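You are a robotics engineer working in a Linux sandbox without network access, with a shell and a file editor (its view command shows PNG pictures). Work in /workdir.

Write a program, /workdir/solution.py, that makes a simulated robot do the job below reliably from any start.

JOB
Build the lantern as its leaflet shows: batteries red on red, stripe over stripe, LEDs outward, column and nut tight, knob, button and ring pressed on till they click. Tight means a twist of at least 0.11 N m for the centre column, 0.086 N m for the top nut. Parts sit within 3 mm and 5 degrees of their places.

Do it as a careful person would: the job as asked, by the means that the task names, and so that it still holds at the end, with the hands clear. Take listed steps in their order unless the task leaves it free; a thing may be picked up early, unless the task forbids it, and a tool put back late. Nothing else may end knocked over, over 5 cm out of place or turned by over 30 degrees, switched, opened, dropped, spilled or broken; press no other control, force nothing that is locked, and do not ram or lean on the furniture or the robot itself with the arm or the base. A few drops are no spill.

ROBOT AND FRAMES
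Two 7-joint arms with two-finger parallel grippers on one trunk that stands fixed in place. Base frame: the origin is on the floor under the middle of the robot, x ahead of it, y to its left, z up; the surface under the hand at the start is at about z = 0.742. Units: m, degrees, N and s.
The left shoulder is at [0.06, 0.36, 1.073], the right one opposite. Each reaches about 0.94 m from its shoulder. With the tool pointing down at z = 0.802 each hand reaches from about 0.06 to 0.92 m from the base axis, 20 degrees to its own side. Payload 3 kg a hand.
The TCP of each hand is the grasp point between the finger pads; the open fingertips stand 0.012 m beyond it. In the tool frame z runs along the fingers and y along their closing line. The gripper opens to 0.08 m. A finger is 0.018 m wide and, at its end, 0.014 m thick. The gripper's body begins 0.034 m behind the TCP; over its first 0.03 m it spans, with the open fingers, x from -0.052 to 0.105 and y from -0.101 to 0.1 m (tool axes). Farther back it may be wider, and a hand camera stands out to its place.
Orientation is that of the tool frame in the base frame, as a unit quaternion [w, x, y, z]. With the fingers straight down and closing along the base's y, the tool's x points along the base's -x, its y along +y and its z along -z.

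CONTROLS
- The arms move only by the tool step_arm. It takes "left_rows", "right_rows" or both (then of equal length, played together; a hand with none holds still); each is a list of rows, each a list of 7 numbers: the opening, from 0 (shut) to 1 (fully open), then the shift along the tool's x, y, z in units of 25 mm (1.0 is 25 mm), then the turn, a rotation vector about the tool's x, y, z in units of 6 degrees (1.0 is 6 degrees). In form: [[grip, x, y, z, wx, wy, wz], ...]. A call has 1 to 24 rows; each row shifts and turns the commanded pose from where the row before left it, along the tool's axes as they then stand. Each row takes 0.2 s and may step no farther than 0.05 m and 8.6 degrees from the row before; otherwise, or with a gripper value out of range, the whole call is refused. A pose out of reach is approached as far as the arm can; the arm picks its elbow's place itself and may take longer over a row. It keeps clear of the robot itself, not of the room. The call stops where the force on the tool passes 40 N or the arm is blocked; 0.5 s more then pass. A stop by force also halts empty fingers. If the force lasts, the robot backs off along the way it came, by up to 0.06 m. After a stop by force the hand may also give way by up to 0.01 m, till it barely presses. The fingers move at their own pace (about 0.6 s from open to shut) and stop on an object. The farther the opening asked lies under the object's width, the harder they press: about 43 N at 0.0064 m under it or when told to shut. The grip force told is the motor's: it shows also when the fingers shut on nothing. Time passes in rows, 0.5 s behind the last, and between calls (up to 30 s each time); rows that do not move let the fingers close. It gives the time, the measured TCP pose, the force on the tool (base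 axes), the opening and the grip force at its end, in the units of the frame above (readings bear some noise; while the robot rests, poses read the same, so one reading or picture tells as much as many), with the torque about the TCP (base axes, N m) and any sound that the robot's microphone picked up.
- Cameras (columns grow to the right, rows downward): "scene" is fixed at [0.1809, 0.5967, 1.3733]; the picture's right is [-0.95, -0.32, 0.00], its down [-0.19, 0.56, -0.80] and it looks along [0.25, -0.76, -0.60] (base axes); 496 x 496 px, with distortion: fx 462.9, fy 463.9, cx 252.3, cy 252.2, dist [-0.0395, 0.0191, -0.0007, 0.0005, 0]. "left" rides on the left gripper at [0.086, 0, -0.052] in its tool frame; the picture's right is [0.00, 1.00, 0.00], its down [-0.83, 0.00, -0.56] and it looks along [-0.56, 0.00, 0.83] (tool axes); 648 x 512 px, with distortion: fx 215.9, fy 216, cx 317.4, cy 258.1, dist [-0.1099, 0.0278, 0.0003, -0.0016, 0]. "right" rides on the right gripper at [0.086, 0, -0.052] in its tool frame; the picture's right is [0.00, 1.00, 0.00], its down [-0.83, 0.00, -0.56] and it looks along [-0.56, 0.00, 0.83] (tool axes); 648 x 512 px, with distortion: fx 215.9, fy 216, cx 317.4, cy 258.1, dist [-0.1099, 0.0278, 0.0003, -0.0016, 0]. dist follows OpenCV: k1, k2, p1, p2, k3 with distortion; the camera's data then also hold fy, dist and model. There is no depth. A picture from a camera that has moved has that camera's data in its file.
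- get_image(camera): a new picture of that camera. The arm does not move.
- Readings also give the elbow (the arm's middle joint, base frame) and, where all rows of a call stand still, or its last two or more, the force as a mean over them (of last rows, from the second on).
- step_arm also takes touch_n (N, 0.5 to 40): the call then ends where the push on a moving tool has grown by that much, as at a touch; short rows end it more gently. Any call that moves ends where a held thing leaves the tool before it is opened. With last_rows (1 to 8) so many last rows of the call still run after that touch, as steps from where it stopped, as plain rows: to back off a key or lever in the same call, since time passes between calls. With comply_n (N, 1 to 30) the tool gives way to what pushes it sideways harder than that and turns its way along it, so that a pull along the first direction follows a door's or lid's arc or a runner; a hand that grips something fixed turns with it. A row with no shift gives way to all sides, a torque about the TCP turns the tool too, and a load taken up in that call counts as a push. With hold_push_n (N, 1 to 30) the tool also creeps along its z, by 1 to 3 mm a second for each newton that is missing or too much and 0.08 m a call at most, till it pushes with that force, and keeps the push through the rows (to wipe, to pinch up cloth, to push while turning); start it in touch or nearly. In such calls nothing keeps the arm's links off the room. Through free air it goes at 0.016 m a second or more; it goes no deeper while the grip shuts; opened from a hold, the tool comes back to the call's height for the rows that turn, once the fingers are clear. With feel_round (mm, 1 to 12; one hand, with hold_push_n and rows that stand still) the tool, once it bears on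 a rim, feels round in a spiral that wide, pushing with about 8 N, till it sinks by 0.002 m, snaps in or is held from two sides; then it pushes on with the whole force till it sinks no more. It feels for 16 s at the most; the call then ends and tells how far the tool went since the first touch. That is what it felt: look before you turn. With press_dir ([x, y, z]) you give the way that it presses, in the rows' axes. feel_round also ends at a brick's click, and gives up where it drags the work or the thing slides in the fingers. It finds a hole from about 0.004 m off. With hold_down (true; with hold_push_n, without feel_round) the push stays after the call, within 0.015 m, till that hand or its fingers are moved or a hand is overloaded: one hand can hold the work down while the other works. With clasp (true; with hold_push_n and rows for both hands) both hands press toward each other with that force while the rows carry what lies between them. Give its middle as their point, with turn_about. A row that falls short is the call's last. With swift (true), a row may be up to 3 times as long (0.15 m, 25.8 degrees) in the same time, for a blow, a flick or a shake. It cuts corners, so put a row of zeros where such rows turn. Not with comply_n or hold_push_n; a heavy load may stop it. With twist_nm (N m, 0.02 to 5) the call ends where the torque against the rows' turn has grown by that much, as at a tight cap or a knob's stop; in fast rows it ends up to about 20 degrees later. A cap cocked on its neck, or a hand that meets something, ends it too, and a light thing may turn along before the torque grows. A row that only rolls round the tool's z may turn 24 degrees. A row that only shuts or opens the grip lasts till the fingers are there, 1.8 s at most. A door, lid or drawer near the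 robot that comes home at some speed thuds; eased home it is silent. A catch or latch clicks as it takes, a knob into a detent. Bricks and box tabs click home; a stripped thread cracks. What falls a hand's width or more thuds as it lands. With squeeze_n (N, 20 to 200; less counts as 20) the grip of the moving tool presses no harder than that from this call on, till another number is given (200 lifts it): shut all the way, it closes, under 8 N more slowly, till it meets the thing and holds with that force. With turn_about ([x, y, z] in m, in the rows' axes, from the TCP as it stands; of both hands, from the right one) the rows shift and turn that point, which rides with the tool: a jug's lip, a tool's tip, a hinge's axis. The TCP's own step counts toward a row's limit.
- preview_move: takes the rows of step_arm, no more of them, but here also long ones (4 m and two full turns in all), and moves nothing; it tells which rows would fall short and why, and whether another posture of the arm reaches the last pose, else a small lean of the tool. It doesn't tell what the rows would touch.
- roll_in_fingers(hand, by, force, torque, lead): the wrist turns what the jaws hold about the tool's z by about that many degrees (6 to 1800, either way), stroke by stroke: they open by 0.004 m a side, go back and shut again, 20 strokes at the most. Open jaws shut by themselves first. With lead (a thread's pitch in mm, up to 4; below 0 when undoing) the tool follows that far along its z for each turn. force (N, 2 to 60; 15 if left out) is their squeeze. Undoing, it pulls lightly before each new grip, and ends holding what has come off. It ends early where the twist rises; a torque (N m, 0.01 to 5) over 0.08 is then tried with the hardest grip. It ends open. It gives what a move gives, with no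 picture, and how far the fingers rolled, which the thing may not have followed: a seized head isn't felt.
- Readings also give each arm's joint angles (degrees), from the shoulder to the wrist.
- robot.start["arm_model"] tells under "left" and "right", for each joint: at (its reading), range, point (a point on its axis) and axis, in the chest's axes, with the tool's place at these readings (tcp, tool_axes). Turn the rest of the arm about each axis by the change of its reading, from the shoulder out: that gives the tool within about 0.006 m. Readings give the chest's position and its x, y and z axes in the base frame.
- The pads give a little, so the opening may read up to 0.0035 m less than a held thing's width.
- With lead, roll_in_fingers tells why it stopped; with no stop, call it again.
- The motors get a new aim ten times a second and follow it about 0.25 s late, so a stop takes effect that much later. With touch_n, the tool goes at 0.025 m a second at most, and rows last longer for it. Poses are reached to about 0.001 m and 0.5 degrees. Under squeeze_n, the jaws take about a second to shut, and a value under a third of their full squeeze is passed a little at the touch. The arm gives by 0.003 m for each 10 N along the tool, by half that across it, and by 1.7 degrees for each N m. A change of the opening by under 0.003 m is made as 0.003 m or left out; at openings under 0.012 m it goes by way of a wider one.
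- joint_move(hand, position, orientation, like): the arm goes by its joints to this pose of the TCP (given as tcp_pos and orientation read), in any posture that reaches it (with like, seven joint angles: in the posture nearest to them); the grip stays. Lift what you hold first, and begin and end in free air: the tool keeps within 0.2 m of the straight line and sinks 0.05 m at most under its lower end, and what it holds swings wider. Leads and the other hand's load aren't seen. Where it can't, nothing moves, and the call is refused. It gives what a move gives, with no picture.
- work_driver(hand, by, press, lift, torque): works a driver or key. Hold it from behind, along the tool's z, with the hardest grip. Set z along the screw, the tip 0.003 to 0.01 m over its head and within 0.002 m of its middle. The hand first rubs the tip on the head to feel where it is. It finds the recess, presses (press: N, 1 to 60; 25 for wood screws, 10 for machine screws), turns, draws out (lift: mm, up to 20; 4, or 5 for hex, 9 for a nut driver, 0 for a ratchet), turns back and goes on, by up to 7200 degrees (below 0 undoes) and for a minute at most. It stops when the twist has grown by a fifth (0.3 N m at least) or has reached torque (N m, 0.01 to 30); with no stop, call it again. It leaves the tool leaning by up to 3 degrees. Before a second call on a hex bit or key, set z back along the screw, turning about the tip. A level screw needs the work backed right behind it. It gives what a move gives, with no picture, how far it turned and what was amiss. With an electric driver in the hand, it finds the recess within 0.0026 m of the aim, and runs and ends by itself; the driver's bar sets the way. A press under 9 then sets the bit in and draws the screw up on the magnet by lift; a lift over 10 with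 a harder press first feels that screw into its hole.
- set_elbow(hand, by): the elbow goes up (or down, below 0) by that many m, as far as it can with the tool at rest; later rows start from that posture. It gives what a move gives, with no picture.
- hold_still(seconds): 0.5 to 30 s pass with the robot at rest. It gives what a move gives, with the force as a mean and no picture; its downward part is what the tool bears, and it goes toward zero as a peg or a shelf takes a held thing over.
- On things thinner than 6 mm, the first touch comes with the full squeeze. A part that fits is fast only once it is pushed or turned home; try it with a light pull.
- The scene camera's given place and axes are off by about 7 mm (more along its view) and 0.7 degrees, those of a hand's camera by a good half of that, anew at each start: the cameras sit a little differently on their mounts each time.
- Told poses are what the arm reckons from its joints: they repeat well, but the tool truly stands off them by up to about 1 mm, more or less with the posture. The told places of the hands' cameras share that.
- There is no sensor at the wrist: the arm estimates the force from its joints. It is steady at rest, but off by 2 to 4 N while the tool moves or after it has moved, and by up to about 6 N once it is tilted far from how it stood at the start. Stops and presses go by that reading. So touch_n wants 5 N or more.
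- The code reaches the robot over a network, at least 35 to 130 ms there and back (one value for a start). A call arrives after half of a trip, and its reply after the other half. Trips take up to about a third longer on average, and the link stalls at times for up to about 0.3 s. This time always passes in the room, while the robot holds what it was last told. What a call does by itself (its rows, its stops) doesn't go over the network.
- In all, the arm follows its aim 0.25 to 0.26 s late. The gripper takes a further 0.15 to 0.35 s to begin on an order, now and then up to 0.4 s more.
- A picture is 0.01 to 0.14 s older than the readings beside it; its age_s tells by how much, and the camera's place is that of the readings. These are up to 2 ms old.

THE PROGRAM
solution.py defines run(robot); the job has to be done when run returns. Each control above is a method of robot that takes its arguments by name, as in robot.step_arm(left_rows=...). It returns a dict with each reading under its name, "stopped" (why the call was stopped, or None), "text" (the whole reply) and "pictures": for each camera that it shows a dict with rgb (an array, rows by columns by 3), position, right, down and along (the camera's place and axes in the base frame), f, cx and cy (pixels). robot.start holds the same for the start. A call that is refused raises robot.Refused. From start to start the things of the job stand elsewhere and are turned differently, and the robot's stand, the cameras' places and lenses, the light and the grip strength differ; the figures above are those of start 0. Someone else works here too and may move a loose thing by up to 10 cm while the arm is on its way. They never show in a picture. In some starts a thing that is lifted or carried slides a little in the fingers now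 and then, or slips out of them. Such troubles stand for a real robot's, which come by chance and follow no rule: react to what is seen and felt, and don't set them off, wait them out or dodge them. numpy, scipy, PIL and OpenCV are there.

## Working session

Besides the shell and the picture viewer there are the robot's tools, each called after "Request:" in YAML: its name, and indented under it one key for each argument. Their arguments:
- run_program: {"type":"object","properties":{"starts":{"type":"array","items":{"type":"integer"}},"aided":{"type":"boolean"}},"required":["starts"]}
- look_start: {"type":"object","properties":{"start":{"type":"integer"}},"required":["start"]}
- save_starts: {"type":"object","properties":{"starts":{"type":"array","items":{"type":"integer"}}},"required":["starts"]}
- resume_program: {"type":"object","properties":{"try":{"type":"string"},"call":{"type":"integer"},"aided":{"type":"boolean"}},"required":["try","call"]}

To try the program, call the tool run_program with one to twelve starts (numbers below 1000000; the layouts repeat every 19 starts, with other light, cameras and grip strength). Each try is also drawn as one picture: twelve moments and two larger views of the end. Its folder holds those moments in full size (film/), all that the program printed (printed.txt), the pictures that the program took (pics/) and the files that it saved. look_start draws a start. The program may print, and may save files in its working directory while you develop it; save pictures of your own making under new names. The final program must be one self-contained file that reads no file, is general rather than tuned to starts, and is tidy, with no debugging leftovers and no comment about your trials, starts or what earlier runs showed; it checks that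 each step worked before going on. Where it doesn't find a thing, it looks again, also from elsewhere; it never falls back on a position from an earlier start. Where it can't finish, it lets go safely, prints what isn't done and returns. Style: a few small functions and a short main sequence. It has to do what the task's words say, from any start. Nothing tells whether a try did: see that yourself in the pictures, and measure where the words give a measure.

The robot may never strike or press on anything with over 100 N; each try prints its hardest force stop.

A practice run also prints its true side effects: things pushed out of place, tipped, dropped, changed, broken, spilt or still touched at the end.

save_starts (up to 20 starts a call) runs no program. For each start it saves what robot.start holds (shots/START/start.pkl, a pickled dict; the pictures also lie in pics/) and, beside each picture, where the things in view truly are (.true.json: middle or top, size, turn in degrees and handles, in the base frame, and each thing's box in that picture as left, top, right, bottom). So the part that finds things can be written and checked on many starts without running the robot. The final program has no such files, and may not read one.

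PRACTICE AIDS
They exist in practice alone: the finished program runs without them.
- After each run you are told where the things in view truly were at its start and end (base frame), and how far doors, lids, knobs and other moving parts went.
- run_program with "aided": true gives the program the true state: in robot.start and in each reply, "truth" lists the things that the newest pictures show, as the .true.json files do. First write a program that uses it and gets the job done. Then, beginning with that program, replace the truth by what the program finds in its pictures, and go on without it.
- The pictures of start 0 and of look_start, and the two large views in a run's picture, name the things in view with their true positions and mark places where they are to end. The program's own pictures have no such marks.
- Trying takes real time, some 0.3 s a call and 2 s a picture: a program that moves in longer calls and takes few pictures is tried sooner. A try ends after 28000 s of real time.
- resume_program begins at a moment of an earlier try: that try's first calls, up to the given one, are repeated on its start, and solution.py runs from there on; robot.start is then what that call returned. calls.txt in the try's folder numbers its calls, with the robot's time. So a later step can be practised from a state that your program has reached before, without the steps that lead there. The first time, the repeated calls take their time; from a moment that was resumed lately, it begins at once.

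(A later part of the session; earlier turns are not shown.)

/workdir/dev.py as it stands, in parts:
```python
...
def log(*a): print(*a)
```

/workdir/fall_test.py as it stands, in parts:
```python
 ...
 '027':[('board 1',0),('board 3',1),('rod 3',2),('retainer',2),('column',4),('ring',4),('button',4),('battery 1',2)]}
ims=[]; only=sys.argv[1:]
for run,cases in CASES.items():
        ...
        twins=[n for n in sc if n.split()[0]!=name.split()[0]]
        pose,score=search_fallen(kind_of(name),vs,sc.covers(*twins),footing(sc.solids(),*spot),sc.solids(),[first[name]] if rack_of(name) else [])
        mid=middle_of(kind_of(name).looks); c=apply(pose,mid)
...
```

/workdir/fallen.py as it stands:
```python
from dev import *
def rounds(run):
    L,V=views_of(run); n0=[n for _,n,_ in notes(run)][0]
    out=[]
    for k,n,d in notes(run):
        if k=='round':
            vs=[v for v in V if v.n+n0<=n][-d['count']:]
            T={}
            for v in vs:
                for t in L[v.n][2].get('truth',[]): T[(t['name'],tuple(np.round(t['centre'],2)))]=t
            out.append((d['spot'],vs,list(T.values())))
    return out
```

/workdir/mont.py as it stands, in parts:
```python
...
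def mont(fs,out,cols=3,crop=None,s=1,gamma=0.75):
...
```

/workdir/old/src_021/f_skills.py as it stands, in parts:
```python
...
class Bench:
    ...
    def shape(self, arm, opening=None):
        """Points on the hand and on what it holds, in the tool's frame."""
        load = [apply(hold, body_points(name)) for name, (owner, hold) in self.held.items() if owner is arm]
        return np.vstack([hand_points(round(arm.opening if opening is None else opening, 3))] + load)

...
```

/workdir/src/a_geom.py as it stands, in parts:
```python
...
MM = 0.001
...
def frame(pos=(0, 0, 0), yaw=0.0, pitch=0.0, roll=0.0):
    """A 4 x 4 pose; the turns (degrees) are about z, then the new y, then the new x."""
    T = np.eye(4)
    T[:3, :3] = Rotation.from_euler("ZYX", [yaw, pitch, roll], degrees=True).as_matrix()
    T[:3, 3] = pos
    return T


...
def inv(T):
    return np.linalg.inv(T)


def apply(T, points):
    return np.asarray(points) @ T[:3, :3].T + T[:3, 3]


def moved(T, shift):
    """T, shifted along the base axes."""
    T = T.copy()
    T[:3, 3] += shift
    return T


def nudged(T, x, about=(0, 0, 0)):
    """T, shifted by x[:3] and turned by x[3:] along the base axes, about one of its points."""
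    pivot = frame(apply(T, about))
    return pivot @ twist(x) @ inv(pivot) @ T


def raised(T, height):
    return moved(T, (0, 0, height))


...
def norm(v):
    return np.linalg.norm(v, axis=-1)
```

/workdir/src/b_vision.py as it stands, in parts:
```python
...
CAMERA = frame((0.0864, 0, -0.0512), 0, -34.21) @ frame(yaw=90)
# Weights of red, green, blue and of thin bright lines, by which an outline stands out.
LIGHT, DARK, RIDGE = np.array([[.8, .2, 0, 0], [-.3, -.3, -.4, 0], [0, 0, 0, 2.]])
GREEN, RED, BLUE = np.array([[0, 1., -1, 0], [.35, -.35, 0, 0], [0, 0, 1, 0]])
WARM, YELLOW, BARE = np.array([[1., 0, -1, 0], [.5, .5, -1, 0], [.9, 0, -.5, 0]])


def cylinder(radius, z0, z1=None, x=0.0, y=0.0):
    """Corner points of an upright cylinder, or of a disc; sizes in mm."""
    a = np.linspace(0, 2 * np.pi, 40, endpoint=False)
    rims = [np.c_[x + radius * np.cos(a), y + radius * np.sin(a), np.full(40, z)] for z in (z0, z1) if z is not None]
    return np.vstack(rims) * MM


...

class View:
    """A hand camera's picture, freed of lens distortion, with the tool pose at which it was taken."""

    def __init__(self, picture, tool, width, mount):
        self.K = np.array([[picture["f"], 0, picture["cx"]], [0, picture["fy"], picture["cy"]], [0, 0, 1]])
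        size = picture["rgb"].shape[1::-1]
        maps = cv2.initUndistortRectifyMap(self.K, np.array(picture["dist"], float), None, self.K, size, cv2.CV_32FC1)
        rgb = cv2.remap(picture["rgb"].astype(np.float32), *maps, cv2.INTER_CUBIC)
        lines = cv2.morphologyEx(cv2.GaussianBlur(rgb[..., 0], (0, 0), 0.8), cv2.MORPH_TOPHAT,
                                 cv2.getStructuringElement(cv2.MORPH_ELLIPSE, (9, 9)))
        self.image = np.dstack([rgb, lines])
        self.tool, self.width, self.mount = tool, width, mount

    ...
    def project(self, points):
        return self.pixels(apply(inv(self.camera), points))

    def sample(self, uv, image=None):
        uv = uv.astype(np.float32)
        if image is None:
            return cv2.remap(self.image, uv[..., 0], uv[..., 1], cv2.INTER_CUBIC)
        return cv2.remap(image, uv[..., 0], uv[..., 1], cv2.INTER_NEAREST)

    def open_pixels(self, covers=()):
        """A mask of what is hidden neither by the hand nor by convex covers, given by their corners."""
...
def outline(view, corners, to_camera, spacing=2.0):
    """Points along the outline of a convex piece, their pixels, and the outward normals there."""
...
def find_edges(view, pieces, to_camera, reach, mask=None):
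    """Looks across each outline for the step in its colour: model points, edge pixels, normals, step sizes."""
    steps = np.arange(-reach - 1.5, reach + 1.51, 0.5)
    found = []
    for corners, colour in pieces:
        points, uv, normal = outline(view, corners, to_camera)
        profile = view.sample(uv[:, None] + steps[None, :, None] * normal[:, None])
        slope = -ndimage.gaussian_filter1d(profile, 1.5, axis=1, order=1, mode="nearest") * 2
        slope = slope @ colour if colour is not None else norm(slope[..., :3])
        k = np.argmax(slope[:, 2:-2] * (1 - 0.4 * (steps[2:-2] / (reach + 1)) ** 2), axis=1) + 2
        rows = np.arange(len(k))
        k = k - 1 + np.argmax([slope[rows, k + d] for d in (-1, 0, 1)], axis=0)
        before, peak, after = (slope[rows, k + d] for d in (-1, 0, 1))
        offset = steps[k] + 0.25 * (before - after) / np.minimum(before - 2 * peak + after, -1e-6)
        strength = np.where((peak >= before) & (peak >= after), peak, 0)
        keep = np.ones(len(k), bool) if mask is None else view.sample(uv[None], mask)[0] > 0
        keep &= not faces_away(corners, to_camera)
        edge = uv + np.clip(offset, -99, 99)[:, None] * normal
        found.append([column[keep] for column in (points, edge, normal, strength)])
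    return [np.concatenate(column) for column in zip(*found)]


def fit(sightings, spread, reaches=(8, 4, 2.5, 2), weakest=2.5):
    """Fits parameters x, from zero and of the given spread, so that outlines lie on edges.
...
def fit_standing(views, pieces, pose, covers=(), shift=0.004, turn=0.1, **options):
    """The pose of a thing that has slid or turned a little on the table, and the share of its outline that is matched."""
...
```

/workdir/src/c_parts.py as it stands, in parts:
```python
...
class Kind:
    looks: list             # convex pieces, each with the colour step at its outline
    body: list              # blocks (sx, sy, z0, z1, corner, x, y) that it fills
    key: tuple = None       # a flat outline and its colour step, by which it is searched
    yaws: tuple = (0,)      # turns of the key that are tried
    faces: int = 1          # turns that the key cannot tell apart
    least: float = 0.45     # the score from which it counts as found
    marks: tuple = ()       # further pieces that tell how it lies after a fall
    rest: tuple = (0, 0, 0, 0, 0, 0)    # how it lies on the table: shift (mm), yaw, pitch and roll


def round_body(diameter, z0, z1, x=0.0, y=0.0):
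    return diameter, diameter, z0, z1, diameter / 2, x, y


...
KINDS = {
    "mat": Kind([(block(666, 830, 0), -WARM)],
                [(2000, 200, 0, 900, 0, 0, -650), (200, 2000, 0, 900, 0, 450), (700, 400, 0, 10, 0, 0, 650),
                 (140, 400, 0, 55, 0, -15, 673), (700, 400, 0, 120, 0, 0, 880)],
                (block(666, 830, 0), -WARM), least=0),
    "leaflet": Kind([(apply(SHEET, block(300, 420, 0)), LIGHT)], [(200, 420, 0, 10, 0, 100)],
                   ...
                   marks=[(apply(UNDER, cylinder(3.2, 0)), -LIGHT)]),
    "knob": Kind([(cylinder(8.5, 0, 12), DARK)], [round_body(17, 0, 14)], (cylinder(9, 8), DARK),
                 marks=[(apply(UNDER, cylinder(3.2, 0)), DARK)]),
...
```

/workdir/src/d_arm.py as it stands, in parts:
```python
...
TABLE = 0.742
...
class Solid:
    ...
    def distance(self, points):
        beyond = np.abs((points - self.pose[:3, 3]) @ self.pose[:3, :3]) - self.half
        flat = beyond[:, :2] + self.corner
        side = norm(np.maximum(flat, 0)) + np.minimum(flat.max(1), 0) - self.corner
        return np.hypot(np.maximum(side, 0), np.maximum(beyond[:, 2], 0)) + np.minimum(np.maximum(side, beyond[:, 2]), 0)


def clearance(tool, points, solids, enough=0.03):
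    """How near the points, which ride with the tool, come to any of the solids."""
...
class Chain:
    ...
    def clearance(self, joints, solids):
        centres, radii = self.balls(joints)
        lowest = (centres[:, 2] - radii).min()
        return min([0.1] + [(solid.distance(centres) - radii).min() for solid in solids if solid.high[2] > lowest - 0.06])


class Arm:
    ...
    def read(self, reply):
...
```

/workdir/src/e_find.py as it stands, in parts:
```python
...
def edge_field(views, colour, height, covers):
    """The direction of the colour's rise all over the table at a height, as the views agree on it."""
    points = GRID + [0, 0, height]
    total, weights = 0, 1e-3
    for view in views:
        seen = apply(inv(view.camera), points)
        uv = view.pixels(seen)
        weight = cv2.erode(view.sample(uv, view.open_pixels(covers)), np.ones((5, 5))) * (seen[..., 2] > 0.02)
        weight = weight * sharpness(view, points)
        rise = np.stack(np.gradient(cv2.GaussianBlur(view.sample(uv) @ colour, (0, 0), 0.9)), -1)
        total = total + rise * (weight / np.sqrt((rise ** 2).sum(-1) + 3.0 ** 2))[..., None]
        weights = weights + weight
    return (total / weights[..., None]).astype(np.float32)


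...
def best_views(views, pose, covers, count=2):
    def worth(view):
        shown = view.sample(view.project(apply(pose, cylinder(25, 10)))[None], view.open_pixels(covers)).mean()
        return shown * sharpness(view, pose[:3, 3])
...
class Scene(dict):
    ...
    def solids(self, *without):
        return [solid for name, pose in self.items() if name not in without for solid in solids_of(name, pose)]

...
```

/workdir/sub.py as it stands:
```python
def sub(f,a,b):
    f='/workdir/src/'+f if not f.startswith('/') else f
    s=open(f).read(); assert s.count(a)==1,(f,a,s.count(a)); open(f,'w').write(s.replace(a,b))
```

View /workdir/tmp/m.png

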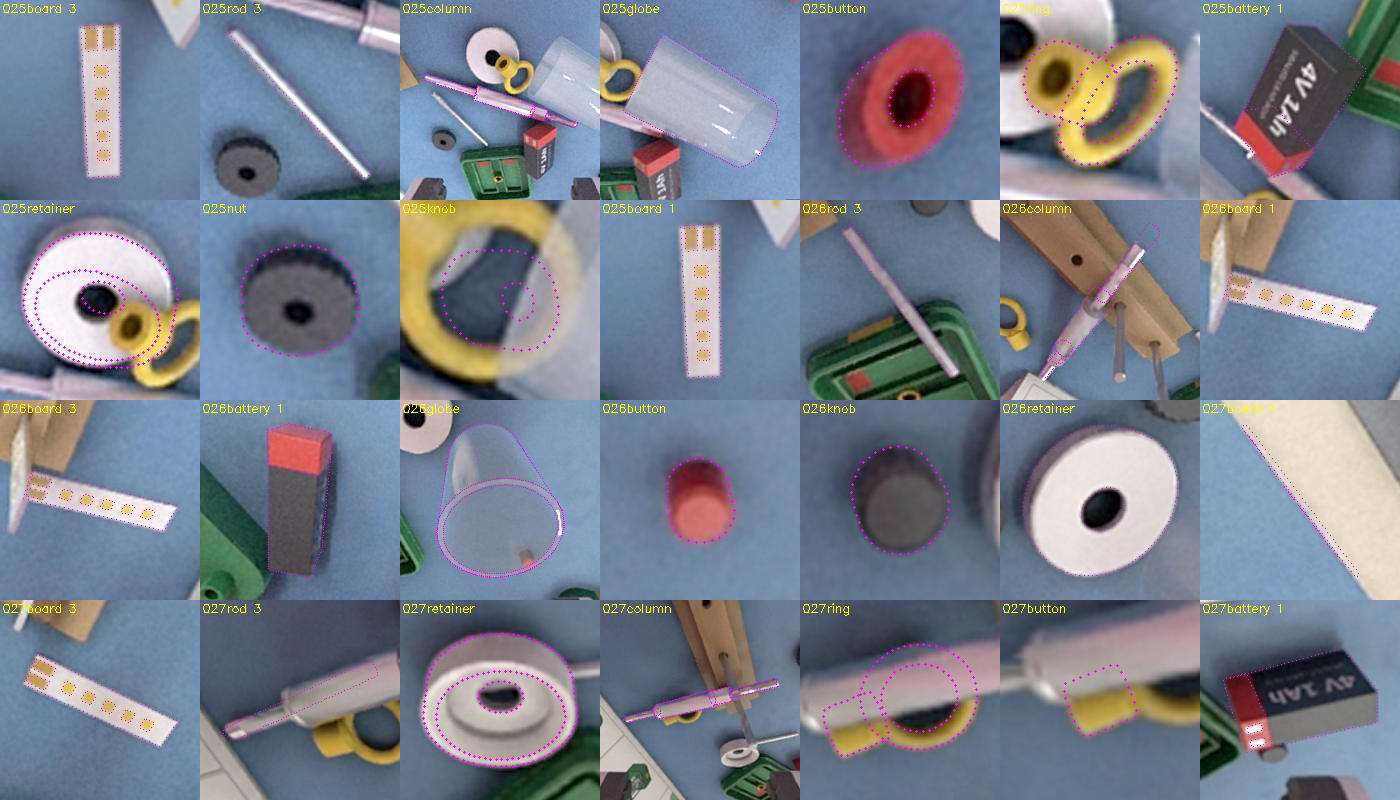

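```bash
cd /workdir && cat > src/e_gfall.py <<'E'
# ---------------------------------------------------------------- finding things that have fallen

# A fallen thing lies on one of its sides or leans, and may be turned end for end.
FALLS = [frame(yaw=yaw, pitch=pitch, roll=roll) @ side for side in (np.eye(4), frame(pitch=90), frame(roll=90))
         for yaw in np.arange(0, 360, 7.5) for pitch, roll in ((0, 0), (11, 0), (22, 0), (36, 0), (0, 11), (0, 22), (0, 36))]
FLIPS = [np.eye(4), frame(yaw=180), frame(pitch=180), frame(roll=180)]


def corners_of(pieces):
    return np.vstack([corners for corners, _ in pieces])


def middle_of(pieces):
    return (corners_of(pieces).min(0) + corners_of(pieces).max(0)) / 2


def footing(solids, x, y, half=0.1):
    """Points round a spot on which a thing could rest: on the table, and on top of the solids."""
    steps = np.arange(-half, half + MM, 0.004)
    flat = np.stack(np.meshgrid(x + steps, y + steps, [0]), -1).reshape(-1, 3)
    tops = [flat[solid.distance(flat + (0, 0, solid.pose[2, 3])) < 0] + (0, 0, solid.high[2] - MM)
            for solid in solids if solid.high[2] < TABLE + 0.165]
    return np.vstack([flat + (0, 0, TABLE)] + tops)


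def edge_maps(view, colour, mask):
    """For each of 16 outward directions, how well each pixel would do as a point of an outline."""
    image = view.image[..., :3] if colour is None else view.image @ colour[:, None].astype(np.float32)
    down, right = np.gradient(ndimage.gaussian_filter(image, (1, 1, 0)), axis=(0, 1))
    size = np.sqrt((down ** 2 + right ** 2).sum(-1) + 2.5 ** 2 * image.shape[2])
    maps = []
    for angle in np.arange(16) * np.pi / 8:
        fall = -(right * np.cos(angle) + down * np.sin(angle))
        fall = np.clip((norm(fall) if colour is None else fall[..., 0]) / size, 0, 1).astype(np.float32)
        maps.append(cv2.GaussianBlur(cv2.dilate(fall ** 3, np.ones((5, 5))), (0, 0), 1.0))
    return np.where(mask > 0, maps, np.float32(0.25))


def rough_poses(pieces, views, masks, feet):
    """Poses, best first, in which the outlines roughly lie on edges while the thing rests on one of the feet."""
    maps = [[edge_maps(view, colour, mask) for _, colour in pieces] for view, mask in zip(views, masks)]
    found = []
    for fall in FALLS:
        turned = apply(fall, corners_of(pieces))
        pose, score = moved(fall, -turned[turned[:, 2] < turned[:, 2].min() + MM].mean(0)), 0
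        for view, mask, own in zip(views, masks, maps):
            to_camera = inv(view.camera)
            centres = (view.K @ apply(to_camera, feet).T).astype(np.float32)
            for (corners, _), edges in zip(pieces, own):
                points, _, normals = outline(view, corners, to_camera @ moved(pose, feet.mean(0)), 6.0)
                way = np.round(np.arctan2(normals[:, 1:], normals[:, :1]) * 8 / np.pi).astype(int) % 16
                u, v, w = centres[:, None] + (view.K @ to_camera[:3, :3] @ apply(pose, points).T).astype(np.float32)[..., None]
                v, u = (np.clip(a / np.maximum(w, 0.01) + 0.5, 0, size - 1).astype(int) for a, size in zip((v, u), mask.shape))
                score = score + (edges[way, v, u] - 0.4).sum(0)
        found += [(score[k], moved(pose, feet[k])) for k in np.argsort(score)[-2:]]
    return [pose for _, pose in sorted(found, key=lambda entry: -entry[0])]


def distinct(poses, pieces, count):
    """The first poses that do not fill nearly the same room as an earlier one."""
    kept, size = [], np.ptp(corners_of(pieces), axis=0)
    for pose in poses:
        room = np.r_[apply(pose, middle_of(pieces)), ((pose[:3, :3] * size) @ pose[:3, :3].T).ravel() / 3]
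        if len(kept) < count and all(norm(room - other) > 0.007 for other, _ in kept):
            kept.append((room, pose))
    return [pose for _, pose in kept]


def evidence(views, masks, pieces, pose):
    """By how many more of the outlines' points lie on an edge than do not, and how many there are."""
    steps = np.concatenate([find_edges(view, pieces, inv(view.camera) @ pose, 1.5, mask)[3] for view, mask in zip(views, masks)])
    return np.sum(np.clip(steps / 5, 0, 1) - 0.45), len(steps)


def fit_fallen(views, masks, pieces, poses, reaches):
    """The poses near the given ones in which the outlines lie on edges, best first."""
    middle, fitted = middle_of(pieces), []
    for pose in poses:
        x, _ = fit([(view, mask, pieces, lambda x, c=inv(view.camera): c @ nudged(pose, x, middle))
                    for view, mask in zip(views, masks)], [0.005] * 3 + [0.2] * 3, reaches)
        fitted.append(nudged(pose, x, middle))
    return sorted(fitted, key=lambda pose: -evidence(views, masks, pieces, pose)[0])


def laid_flat(kind, pose):
    """The pose in which a thing would rest on the table, on the side that is lowest."""
    down = pose[:3, np.argmax(np.abs(pose[2, :3]))]
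    turn = np.cross(down * np.sign(down[2]), (0, 0, 1))
    pose = nudged(pose, [0, 0, 0, *turn / np.sinc(np.arcsin(norm(turn)) / np.pi)], middle_of(kind.looks))
    return raised(pose, TABLE - apply(pose, corners_of(kind.looks))[:, 2].min())


def search_fallen(kind, views, covers, feet, solids, likely=()):
    """The likeliest pose of a thing that lies anyhow on one of the feet, or near a likely pose, and how well it matches."""
    masks, middle = [view.open_pixels(covers) for view in views], frame(middle_of(kind.looks))
    rough = [piece for piece in kind.looks if np.ptp(piece[0], axis=0).min() > MM][:4]
    plain = [(corners, None if colour is BARE else colour) for corners, colour in rough]
    pieces = [(corners, None if colour is BARE else colour) for corners, colour in kind.looks + list(kind.marks)]

    def free(poses):
        return [pose for pose in poses if clearance(pose @ middle, np.zeros((1, 3)), solids) > 0]

    poses = distinct(free(rough_poses(rough, views, masks, feet)), rough, 25)
    if rough[0][1] is BARE:
        poses += distinct(free(rough_poses(plain, views, masks, feet)), rough, 25)
    poses = distinct(fit_fallen(views, masks, plain, poses, (7, 4, 2.5)), rough, 5)
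    slides = np.arange(-2, 3) * 0.009 if middle[2, 3] > 0.06 else [0]
    poses = [pose @ middle @ flip @ frame((0, 0, slide)) @ inv(middle) for pose in poses for flip in FLIPS for slide in slides]
    poses = free(fit_fallen(views, masks, pieces, poses, (4, 2.5, 2))) + fit_fallen(views, masks, pieces, likely, (8, 5, 3, 2))
    search_fallen.fits = [(evidence(views, masks, pieces, p)[0], p) for p in poses]
    pose = max(poses, key=lambda pose: evidence(views, masks, pieces, pose)[0], default=middle)
    if kind.round:
        pose = pose @ frame(yaw=np.degrees(np.arctan2(pose[2, 1], pose[2, 0])))
    flat = fit_standing(views, pieces, laid_flat(kind, pose), covers, reaches=(3, 2, 2))[0]
    (lying, _), (leaning, count) = evidence(views, masks, pieces, flat), evidence(views, masks, pieces, pose)
    log("flat?", round(lying), round(leaning))
    return flat if lying > 0.9 * leaning else pose, leaning / max(count, 50)
E
python3 - <<'E'
from sub import sub
sub('c_parts.py','''    rest: tuple = (0, 0, 0, 0, 0, 0)    # how it lies on the table: shift (mm), yaw, pitch and roll
''','''    rest: tuple = (0, 0, 0, 0, 0, 0)    # how it lies on the table: shift (mm), yaw, pitch and roll

    @property
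    def round(self):
        return all(body[0] == body[1] == 2 * body[4] for body in self.body if len(body) > 4) and min(map(len, self.body)) > 4
''')
sub('b_vision.py','''WARM, YELLOW, BARE = np.array([[1., 0, -1, 0], [.5, .5, -1, 0], [.9, 0, -.5, 0]])''','''WARM, YELLOW, BARE = np.array([[1., 0, -1, 0], [.5, .5, -1, 0], [.9, 0, -.5, 0]])''')
E
python3 -c "
from dev import *
print([n for n,k in KINDS.items() if k.round])"; python3 fall_test.py 2>&1 | grep -v '^fallen' | paste - - | cut -c1-170
```

```text
['hood', 'retainer', 'nut', 'button', 'knob', 'globe', 'rod', 'column']
flat? 291 291	025 board 3 0.55 291 [712.6 125.1   0.8] tilt 90 low 0.0 [(200, 7, 0), (168, 1, 180), (165, 8, 180)] 10s
flat? 165 172	025 rod 3 0.53 171 [ 622.4 -102.     3. ] tilt 90 low 0.0 [(171, 15, 16), (171, 15, 16), (171, 15, 164)] 10s
flat? 379 381	025 column 0.53 384 [606.9 -87.5   8. ] tilt 90 low 0.0 [(381, 2, 177), (381, 2, 177), (377, 6, 2)] 36s
flat? 282 282	025 globe 0.40 283 [526.4 -83.3  29.2] tilt 90 low 0.0 [(252, 0, 180), (251, 0, 180), (185, 5, 173)] 9s
flat? 80 81	025 button 0.54 80 [ 450.4 -138.9    6.5] tilt 180 low 0.0 [(56, 2, 178), (56, 2, 178)] 3s
flat? 107 185	025 ring 0.50 185 [ 584.5 -113.8   15.2] tilt 125 low -0.3 [(134, 7, 84), (134, 7, 84), (91, 6, 162)] 7s
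flat? 110 215	025 battery 1 0.34 215 [585.9 -15.   20.1] tilt 44 low -0.3 [(182, 0, 178), (121, 7, 100), (115, 93, 116)] 9s
flat? 160 181	025 retainer 0.34 182 [ 599.8 -134.5   13.3] tilt 162 low -0.8 [(181, 0, 38), (179, 0, 38), (164, 5, 44)] 5s
flat? 83 81	025 nut 0.51 84 [701.6 -60.4   5.5] tilt 0 low 0.0 [(84, 1, 173), (84, 1, 173), (64, 126, 114)] 4s
flat? 27 47	025 knob 0.29 49 [ 454.9 -139.4    6.7] tilt 141 low -3.4 [(48, 133, 34), (47, 133, 33), (46, 264, 111)] 3s
flat? 291 291	025 board 1 0.55 291 [712.6 125.1   0.8] tilt 90 low 0.0 [(200, 7, 0), (168, 1, 180), (165, 8, 180)] 9s
flat? 149 184	026 rod 3 0.55 184 [ 581.4 -187.    17. ] tilt 109 low -0.9 [(184, 0, 180), (184, 0, 180), (180, 46, 18)] 11s
flat? 311 399	026 column 0.50 400 [ 654.8 -306.    31.2] tilt 112 low -5.0 [(391, 7, 1), (391, 7, 1), (389, 1, 179)] 43s
flat? 276 276	026 board 1 0.55 276 [638.3  61.2   0.8] tilt 90 low 0.0 [(225, 6, 178), (155, 163, 82), (147, 0, 180)] 9s
flat? 276 276	026 board 3 0.55 276 [638.3  61.2   0.8] tilt 90 low 0.0 [(225, 6, 178), (155, 163, 82), (147, 0, 180)] 9s
flat? 200 196	026 battery 1 0.36 196 [485.3 140.2  17.5] tilt 180 low 0.0 [(166, 1, 179), (144, 7, 21), (138, 9, 14)] 11s
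flat? 694 709	026 globe 0.48 709 [ 475.  -158.9   45.5] tilt 0 low 0.0 [(270, 1, 180), (270, 1, 180), (86, 141, 106)] 11s
flat? 50 50	026 button 0.54 50 [461.9 -47.    6.5] tilt 0 low 0.0 [(38, 0, 180), (38, 0, 180)] 3s
flat? 50 52	026 knob 0.48 51 [ 548.2 -227.1    6. ] tilt 0 low 0.0 [(43, 1, 178), (42, 1, 178)] 3s
flat? 200 203	026 retainer 0.52 201 [ 509.6 -209.5    6.5] tilt 0 low 0.0 [(174, 5, 21), (168, 4, 21), (155, 6, 160)] 7s
flat? 132 151	027 board 1 0.42 151 [589.1 461.6   6.6] tilt 90 low -0.6 [(151, 15, 1), (149, 15, 179), (149, 4, 2)] 9s
flat? 292 292	027 board 3 0.55 292 [586.4 203.4   0.8] tilt 90 low 0.0 [(194, 7, 0), (164, 1, 180), (156, 8, 180)] 9s
flat? 161 182	027 rod 3 0.49 180 [ 648.8 -120.3    5.6] tilt 98 low -3.5 [(180, 0, 180), (180, 0, 180), (180, 208, 61)] 10s
flat? 195 306	027 retainer 0.54 307 [583.3 -12.5  13.2] tilt 169 low 1.9 [(270, 5, 20), (269, 5, 20), (161, 3, 55)] 7s
flat? 268 408	027 column 0.52 407 [ 615.2 -118.1   26.3] tilt 75 low 0.1 [(382, 5, 176), (382, 5, 176), (372, 0, 180)] 40s
flat? 139 125	027 ring 0.31 125 [628.2 -99.3   8. ] tilt 90 low 0.0 [(116, 3, 26), (115, 3, 26), (91, 10, 170)] 7s
flat? -1 3	027 button 0.03 3 [645.6 -99.   10.6] tilt 102 low 2.4 [(-1, 1, 178), (-1, 1, 178), (-10, 27, 73)] 3s
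flat? 230 221	027 battery 1 0.34 221 [480.7  50.2  17.5] tilt 0 low 0.0 [(178, 0, 178), (157, 8, 27), (126, 10, 53)] 9s
```

View /workdir/tmp/m.png

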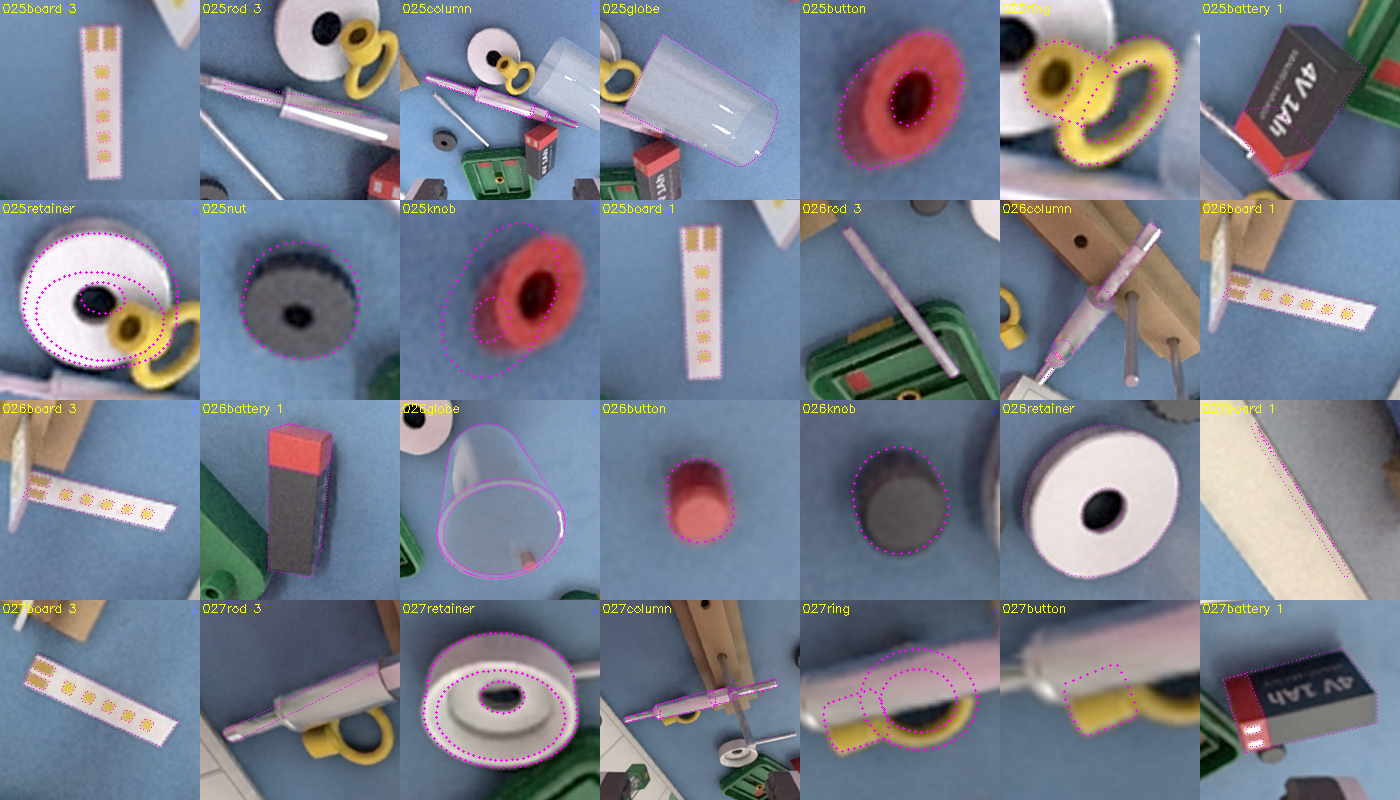

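```bash
cd /workdir && python3 - <<'E'
from fallen import *
ims=[]
for run,ks in (('025',(1,)),('026',(0,1)),('027',(0,))):
    R=rounds(run)
    for k in ks:
        spot,vs,T=R[k]
        for v in vs:
            c=v.project(np.array([[*spot,TABLE]]))[0]
            M=np.array([[1.6,0,200-1.6*c[0]],[0,1.6,130-1.6*c[1]]])
            rgb=cv2.GaussianBlur(np.ascontiguousarray(v.image[...,:3]),(0,0),0.6)
            g=1-np.ptp(rgb,axis=-1)/(rgb.max(-1)+10)
            g=np.clip((g-0.3)*330,0,255)
            ims.append(cv2.warpAffine(np.dstack([g]*3),M,(400,260)).clip(0,255).astype('uint8'))
mont(ims,'tmp/m.png',3,gamma=1)
E
```

```text
(no output)
```

View /workdir/tmp/m.png

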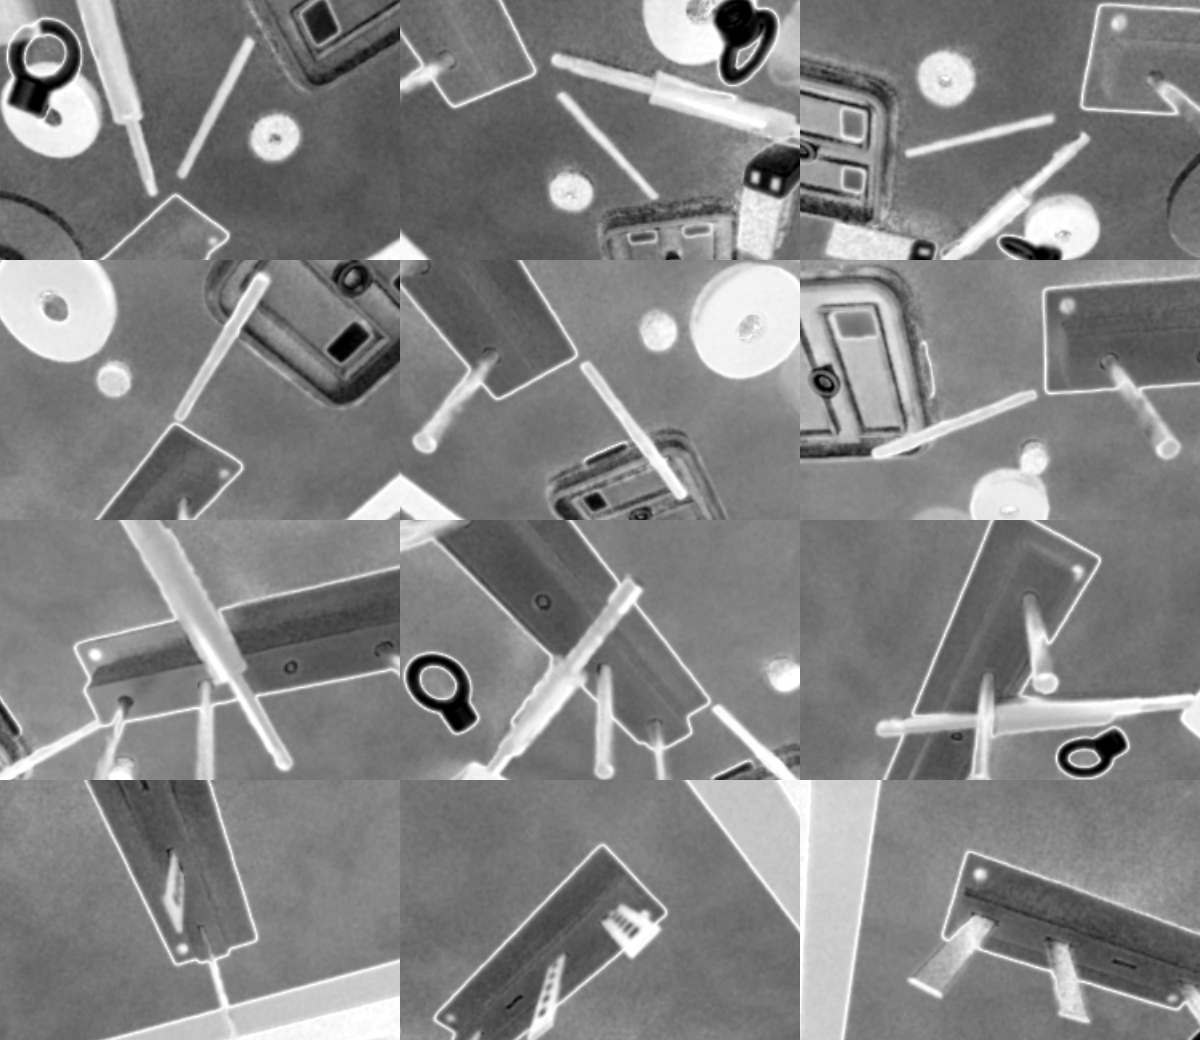

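```bash
cd /workdir && python3 - <<'E'
from sub import sub
s=open('src/b_vision.py').read()
a=s.index('# Weights of red'); b=s.index('def cylinder')
s=s[:a]+'''# Weights of red, green, blue, of thin bright lines and of greyness, by which an outline stands out.
LIGHT, DARK, RIDGE = np.array([[.8, .2, 0, 0, 0], [-.3, -.3, -.4, 0, 0], [0, 0, 0, 2, 0]], np.float32)
GREEN, RED, BLUE = np.array([[0, 1, -1, 0, 0], [.35, -.35, 0, 0, 0], [0, 0, 1, 0, 0]], np.float32)
WARM, YELLOW, GREY = np.array([[1, 0, -1, 0, 0], [.5, .5, -1, 0, 0], [0, 0, 0, 0, 1]], np.float32)


'''+s[b:]
open('src/b_vision.py','w').write(s)
sub('b_vision.py','''        self.image = np.dstack([rgb, lines])
''','''        smooth = cv2.GaussianBlur(rgb, (0, 0), 0.6)
        grey = cv2.morphologyEx(-100 * np.ptp(smooth, axis=2) / (smooth.max(2) + 10), cv2.MORPH_OPEN, np.ones((3, 3)))
        self.image, self.layers = np.dstack([rgb, lines, grey]), {}
''')
sub('b_vision.py','''    def sample(self, uv, image=None):
        uv = uv.astype(np.float32)
        if image is None:
            return cv2.remap(self.image, uv[..., 0], uv[..., 1], cv2.INTER_CUBIC)
        return cv2.remap(image, uv[..., 0], uv[..., 1], cv2.INTER_NEAREST)
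''','''    def layer(self, colour):
        if tuple(colour) not in self.layers:
            self.layers[tuple(colour)] = self.image @ colour
        return self.layers[tuple(colour)]
''')
sub('b_vision.py','''class View:''','''def sample(image, uv):
    uv = uv.astype(np.float32)
    return cv2.remap(image, uv[..., 0], uv[..., 1], cv2.INTER_NEAREST if image.dtype == np.uint8 else cv2.INTER_CUBIC)


class View:''')
sub('b_vision.py','view.sample(uv[:, None] + steps','sample(view.layer(colour), uv[:, None] + steps')
sub('b_vision.py','''        slope = slope @ colour if colour is not None else norm(slope[..., :3])
''','')
sub('b_vision.py','view.sample(uv[None], mask)','sample(mask, uv[None])')
sub('e_find.py','view.sample(uv, view.open_pixels(covers))','sample(view.open_pixels(covers), uv)')
sub('e_find.py','view.sample(uv) @ colour','sample(view.layer(colour), uv)')
sub('e_find.py','view.sample(view.project(apply(pose, cylinder(25, 10)))[None], view.open_pixels(covers))','sample(view.open_pixels(covers), view.project(apply(pose, cylinder(25, 10)))[None])')
s=open('src/c_parts.py').read().replace('BARE','GREY'); open('src/c_parts.py','w').write(s)
sub('e_gfall.py','''    image = view.image[..., :3] if colour is None else view.image @ colour[:, None].astype(np.float32)
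    down, right = np.gradient(ndimage.gaussian_filter(image, (1, 1, 0)), axis=(0, 1))
    size = np.sqrt((down ** 2 + right ** 2).sum(-1) + 2.5 ** 2 * image.shape[2])
    maps = []
    for angle in np.arange(16) * np.pi / 8:
        fall = -(right * np.cos(angle) + down * np.sin(angle))
        fall = np.clip((norm(fall) if colour is None else fall[..., 0]) / size, 0, 1).astype(np.float32)
        maps.append(cv2.GaussianBlur(cv2.dilate(fall ** 3, np.ones((5, 5))), (0, 0), 1.0))
''','''    down, right = np.gradient(cv2.GaussianBlur(view.layer(colour), (0, 0), 1.0))
    size = np.sqrt(down ** 2 + right ** 2 + 2.5 ** 2)
    maps = [np.clip(-(right * np.cos(a) + down * np.sin(a)) / size, 0, 1) ** 3 for a in np.arange(16) * np.pi / 8]
    maps = [cv2.GaussianBlur(cv2.dilate(m.astype(np.float32), np.ones((5, 5))), (0, 0), 1.0) for m in maps]
''')
sub('e_gfall.py','''    plain = [(corners, None if colour is BARE else colour) for corners, colour in rough]
    pieces = [(corners, None if colour is BARE else colour) for corners, colour in kind.looks + list(kind.marks)]
''','''    pieces = kind.looks + list(kind.marks)
''')
sub('e_gfall.py','''    if rough[0][1] is BARE:
        poses += distinct(free(rough_poses(plain, views, masks, feet)), rough, 25)
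    poses = distinct(fit_fallen(views, masks, plain,''','''    poses = distinct(fit_fallen(views, masks, rough,''')
sub('c_parts.py','(cylinder(8.5, 0, 12), DARK)','(cylinder(8.3, 0, 14), DARK)')
E
sed -i "s/kind_of(name),vs,sc.covers(\*twins),footing(sc.solids(),\*spot),sc.solids(),\[first\[name\]\] if rack_of(name) else \[\]/kind_of(name),vs,sc.covers(*twins),footing(sc.solids(),*spot),sc.solids(),[first[name]] if rack_of(name) else []/" fall_test.py
python3 fall_test.py board rod column 2>&1 | grep -v '^fallen' | paste - - | cut -c1-170
sed -e "s/^ims=\[\]; only/for n in ('nut','knob'): KINDS[n].looks=[(c,GREY) for c,_ in KINDS[n].looks]\nKINDS['battery'].looks=[(block(52,22,0,35,x=-6.5),GREY),KINDS['battery'].looks[1]]\nims=[]; only/" -e "s#tmp/m.png#tmp/m2.png#" fall_test.py > tmp/ft2.py; PYTHONPATH=. python3 tmp/ft2.py nut knob battery | grep -v '^fallen' | paste - - | cut -c1-170
```

```text
flat? 288 288	025 board 3 0.54 288 [713.  125.3   0.8] tilt 90 low 0.0 [(223, 4, 178), (198, 6, 180), (194, 10, 0)] 5s
flat? 163 164	025 rod 3 0.55 164 [667.4 -77.1   3. ] tilt 90 low 0.0 [(164, 1, 179), (164, 1, 179), (130, 8, 1)] 4s
flat? 312 321	025 column 0.45 323 [605.9 -86.5   8. ] tilt 90 low 0.0 [(293, 2, 180), (293, 2, 180), (290, 2, 180)] 18s
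flat? 288 288	025 board 1 0.54 288 [713.  125.3   0.8] tilt 90 low 0.0 [(223, 4, 178), (198, 6, 180), (194, 10, 0)] 5s
flat? 81 185	026 rod 3 0.54 185 [ 581.3 -186.9   18.6] tilt 109 low 1.0 [(185, 0, 180), (185, 0, 180), (184, 1, 180)] 5s
flat? 20 308	026 column 0.37 310 [ 656.  -305.6   31.5] tilt 107 low 3.1 [(270, 6, 0), (270, 6, 0), (269, 6, 0)] 23s
flat? 271 270	026 board 1 0.54 270 [638.2  60.9   0.8] tilt 90 low 0.0 [(222, 4, 177), (163, 10, 1), (159, 14, 179)] 5s
flat? 271 270	026 board 3 0.54 270 [638.2  60.9   0.8] tilt 90 low 0.0 [(222, 4, 177), (163, 10, 1), (159, 14, 179)] 5s
flat? 28 48	027 board 1 0.25 48 [537.3 379.2  46.2] tilt 164 low 10.7 [(45, 0, 180), (43, 103, 94), (43, 103, 85)] 5s
flat? 281 280	027 board 3 0.53 280 [586.4 203.5   0.8] tilt 90 low 0.0 [(218, 4, 180), (199, 6, 180), (198, 6, 180)] 5s
flat? 68 66	027 rod 3 0.21 66 [548.7 -13.7   3. ] tilt 90 low 0.0 [(66, 1, 180), (66, 1, 180), (57, 149, 14)] 5s
flat? -10 296	027 column 0.37 296 [ 616.2 -118.2   28. ] tilt 75 low 2.1 [(260, 1, 180), (260, 1, 180), (258, 1, 180)] 21sTraceback (most recent call last):
  File "/workdir/tmp/ft2.py", line 1, in <module>
    from fallen import *
  File "/workdir/fallen.py", line 1, in <module>
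    from dev import *
  File "/workdir/dev.py", line 4, in <module>
    exec(compile(open(_f).read(), _f, 'exec'))
    ~~~~^^^^^^^^^^^^^^^^^^^^^^^^^^^^^^^^^^^^^^
  File "/workdir/src/a_geom.py", line 6, in <module>
    import cv2
ModuleNotFoundError: No module named 'cv2'
```

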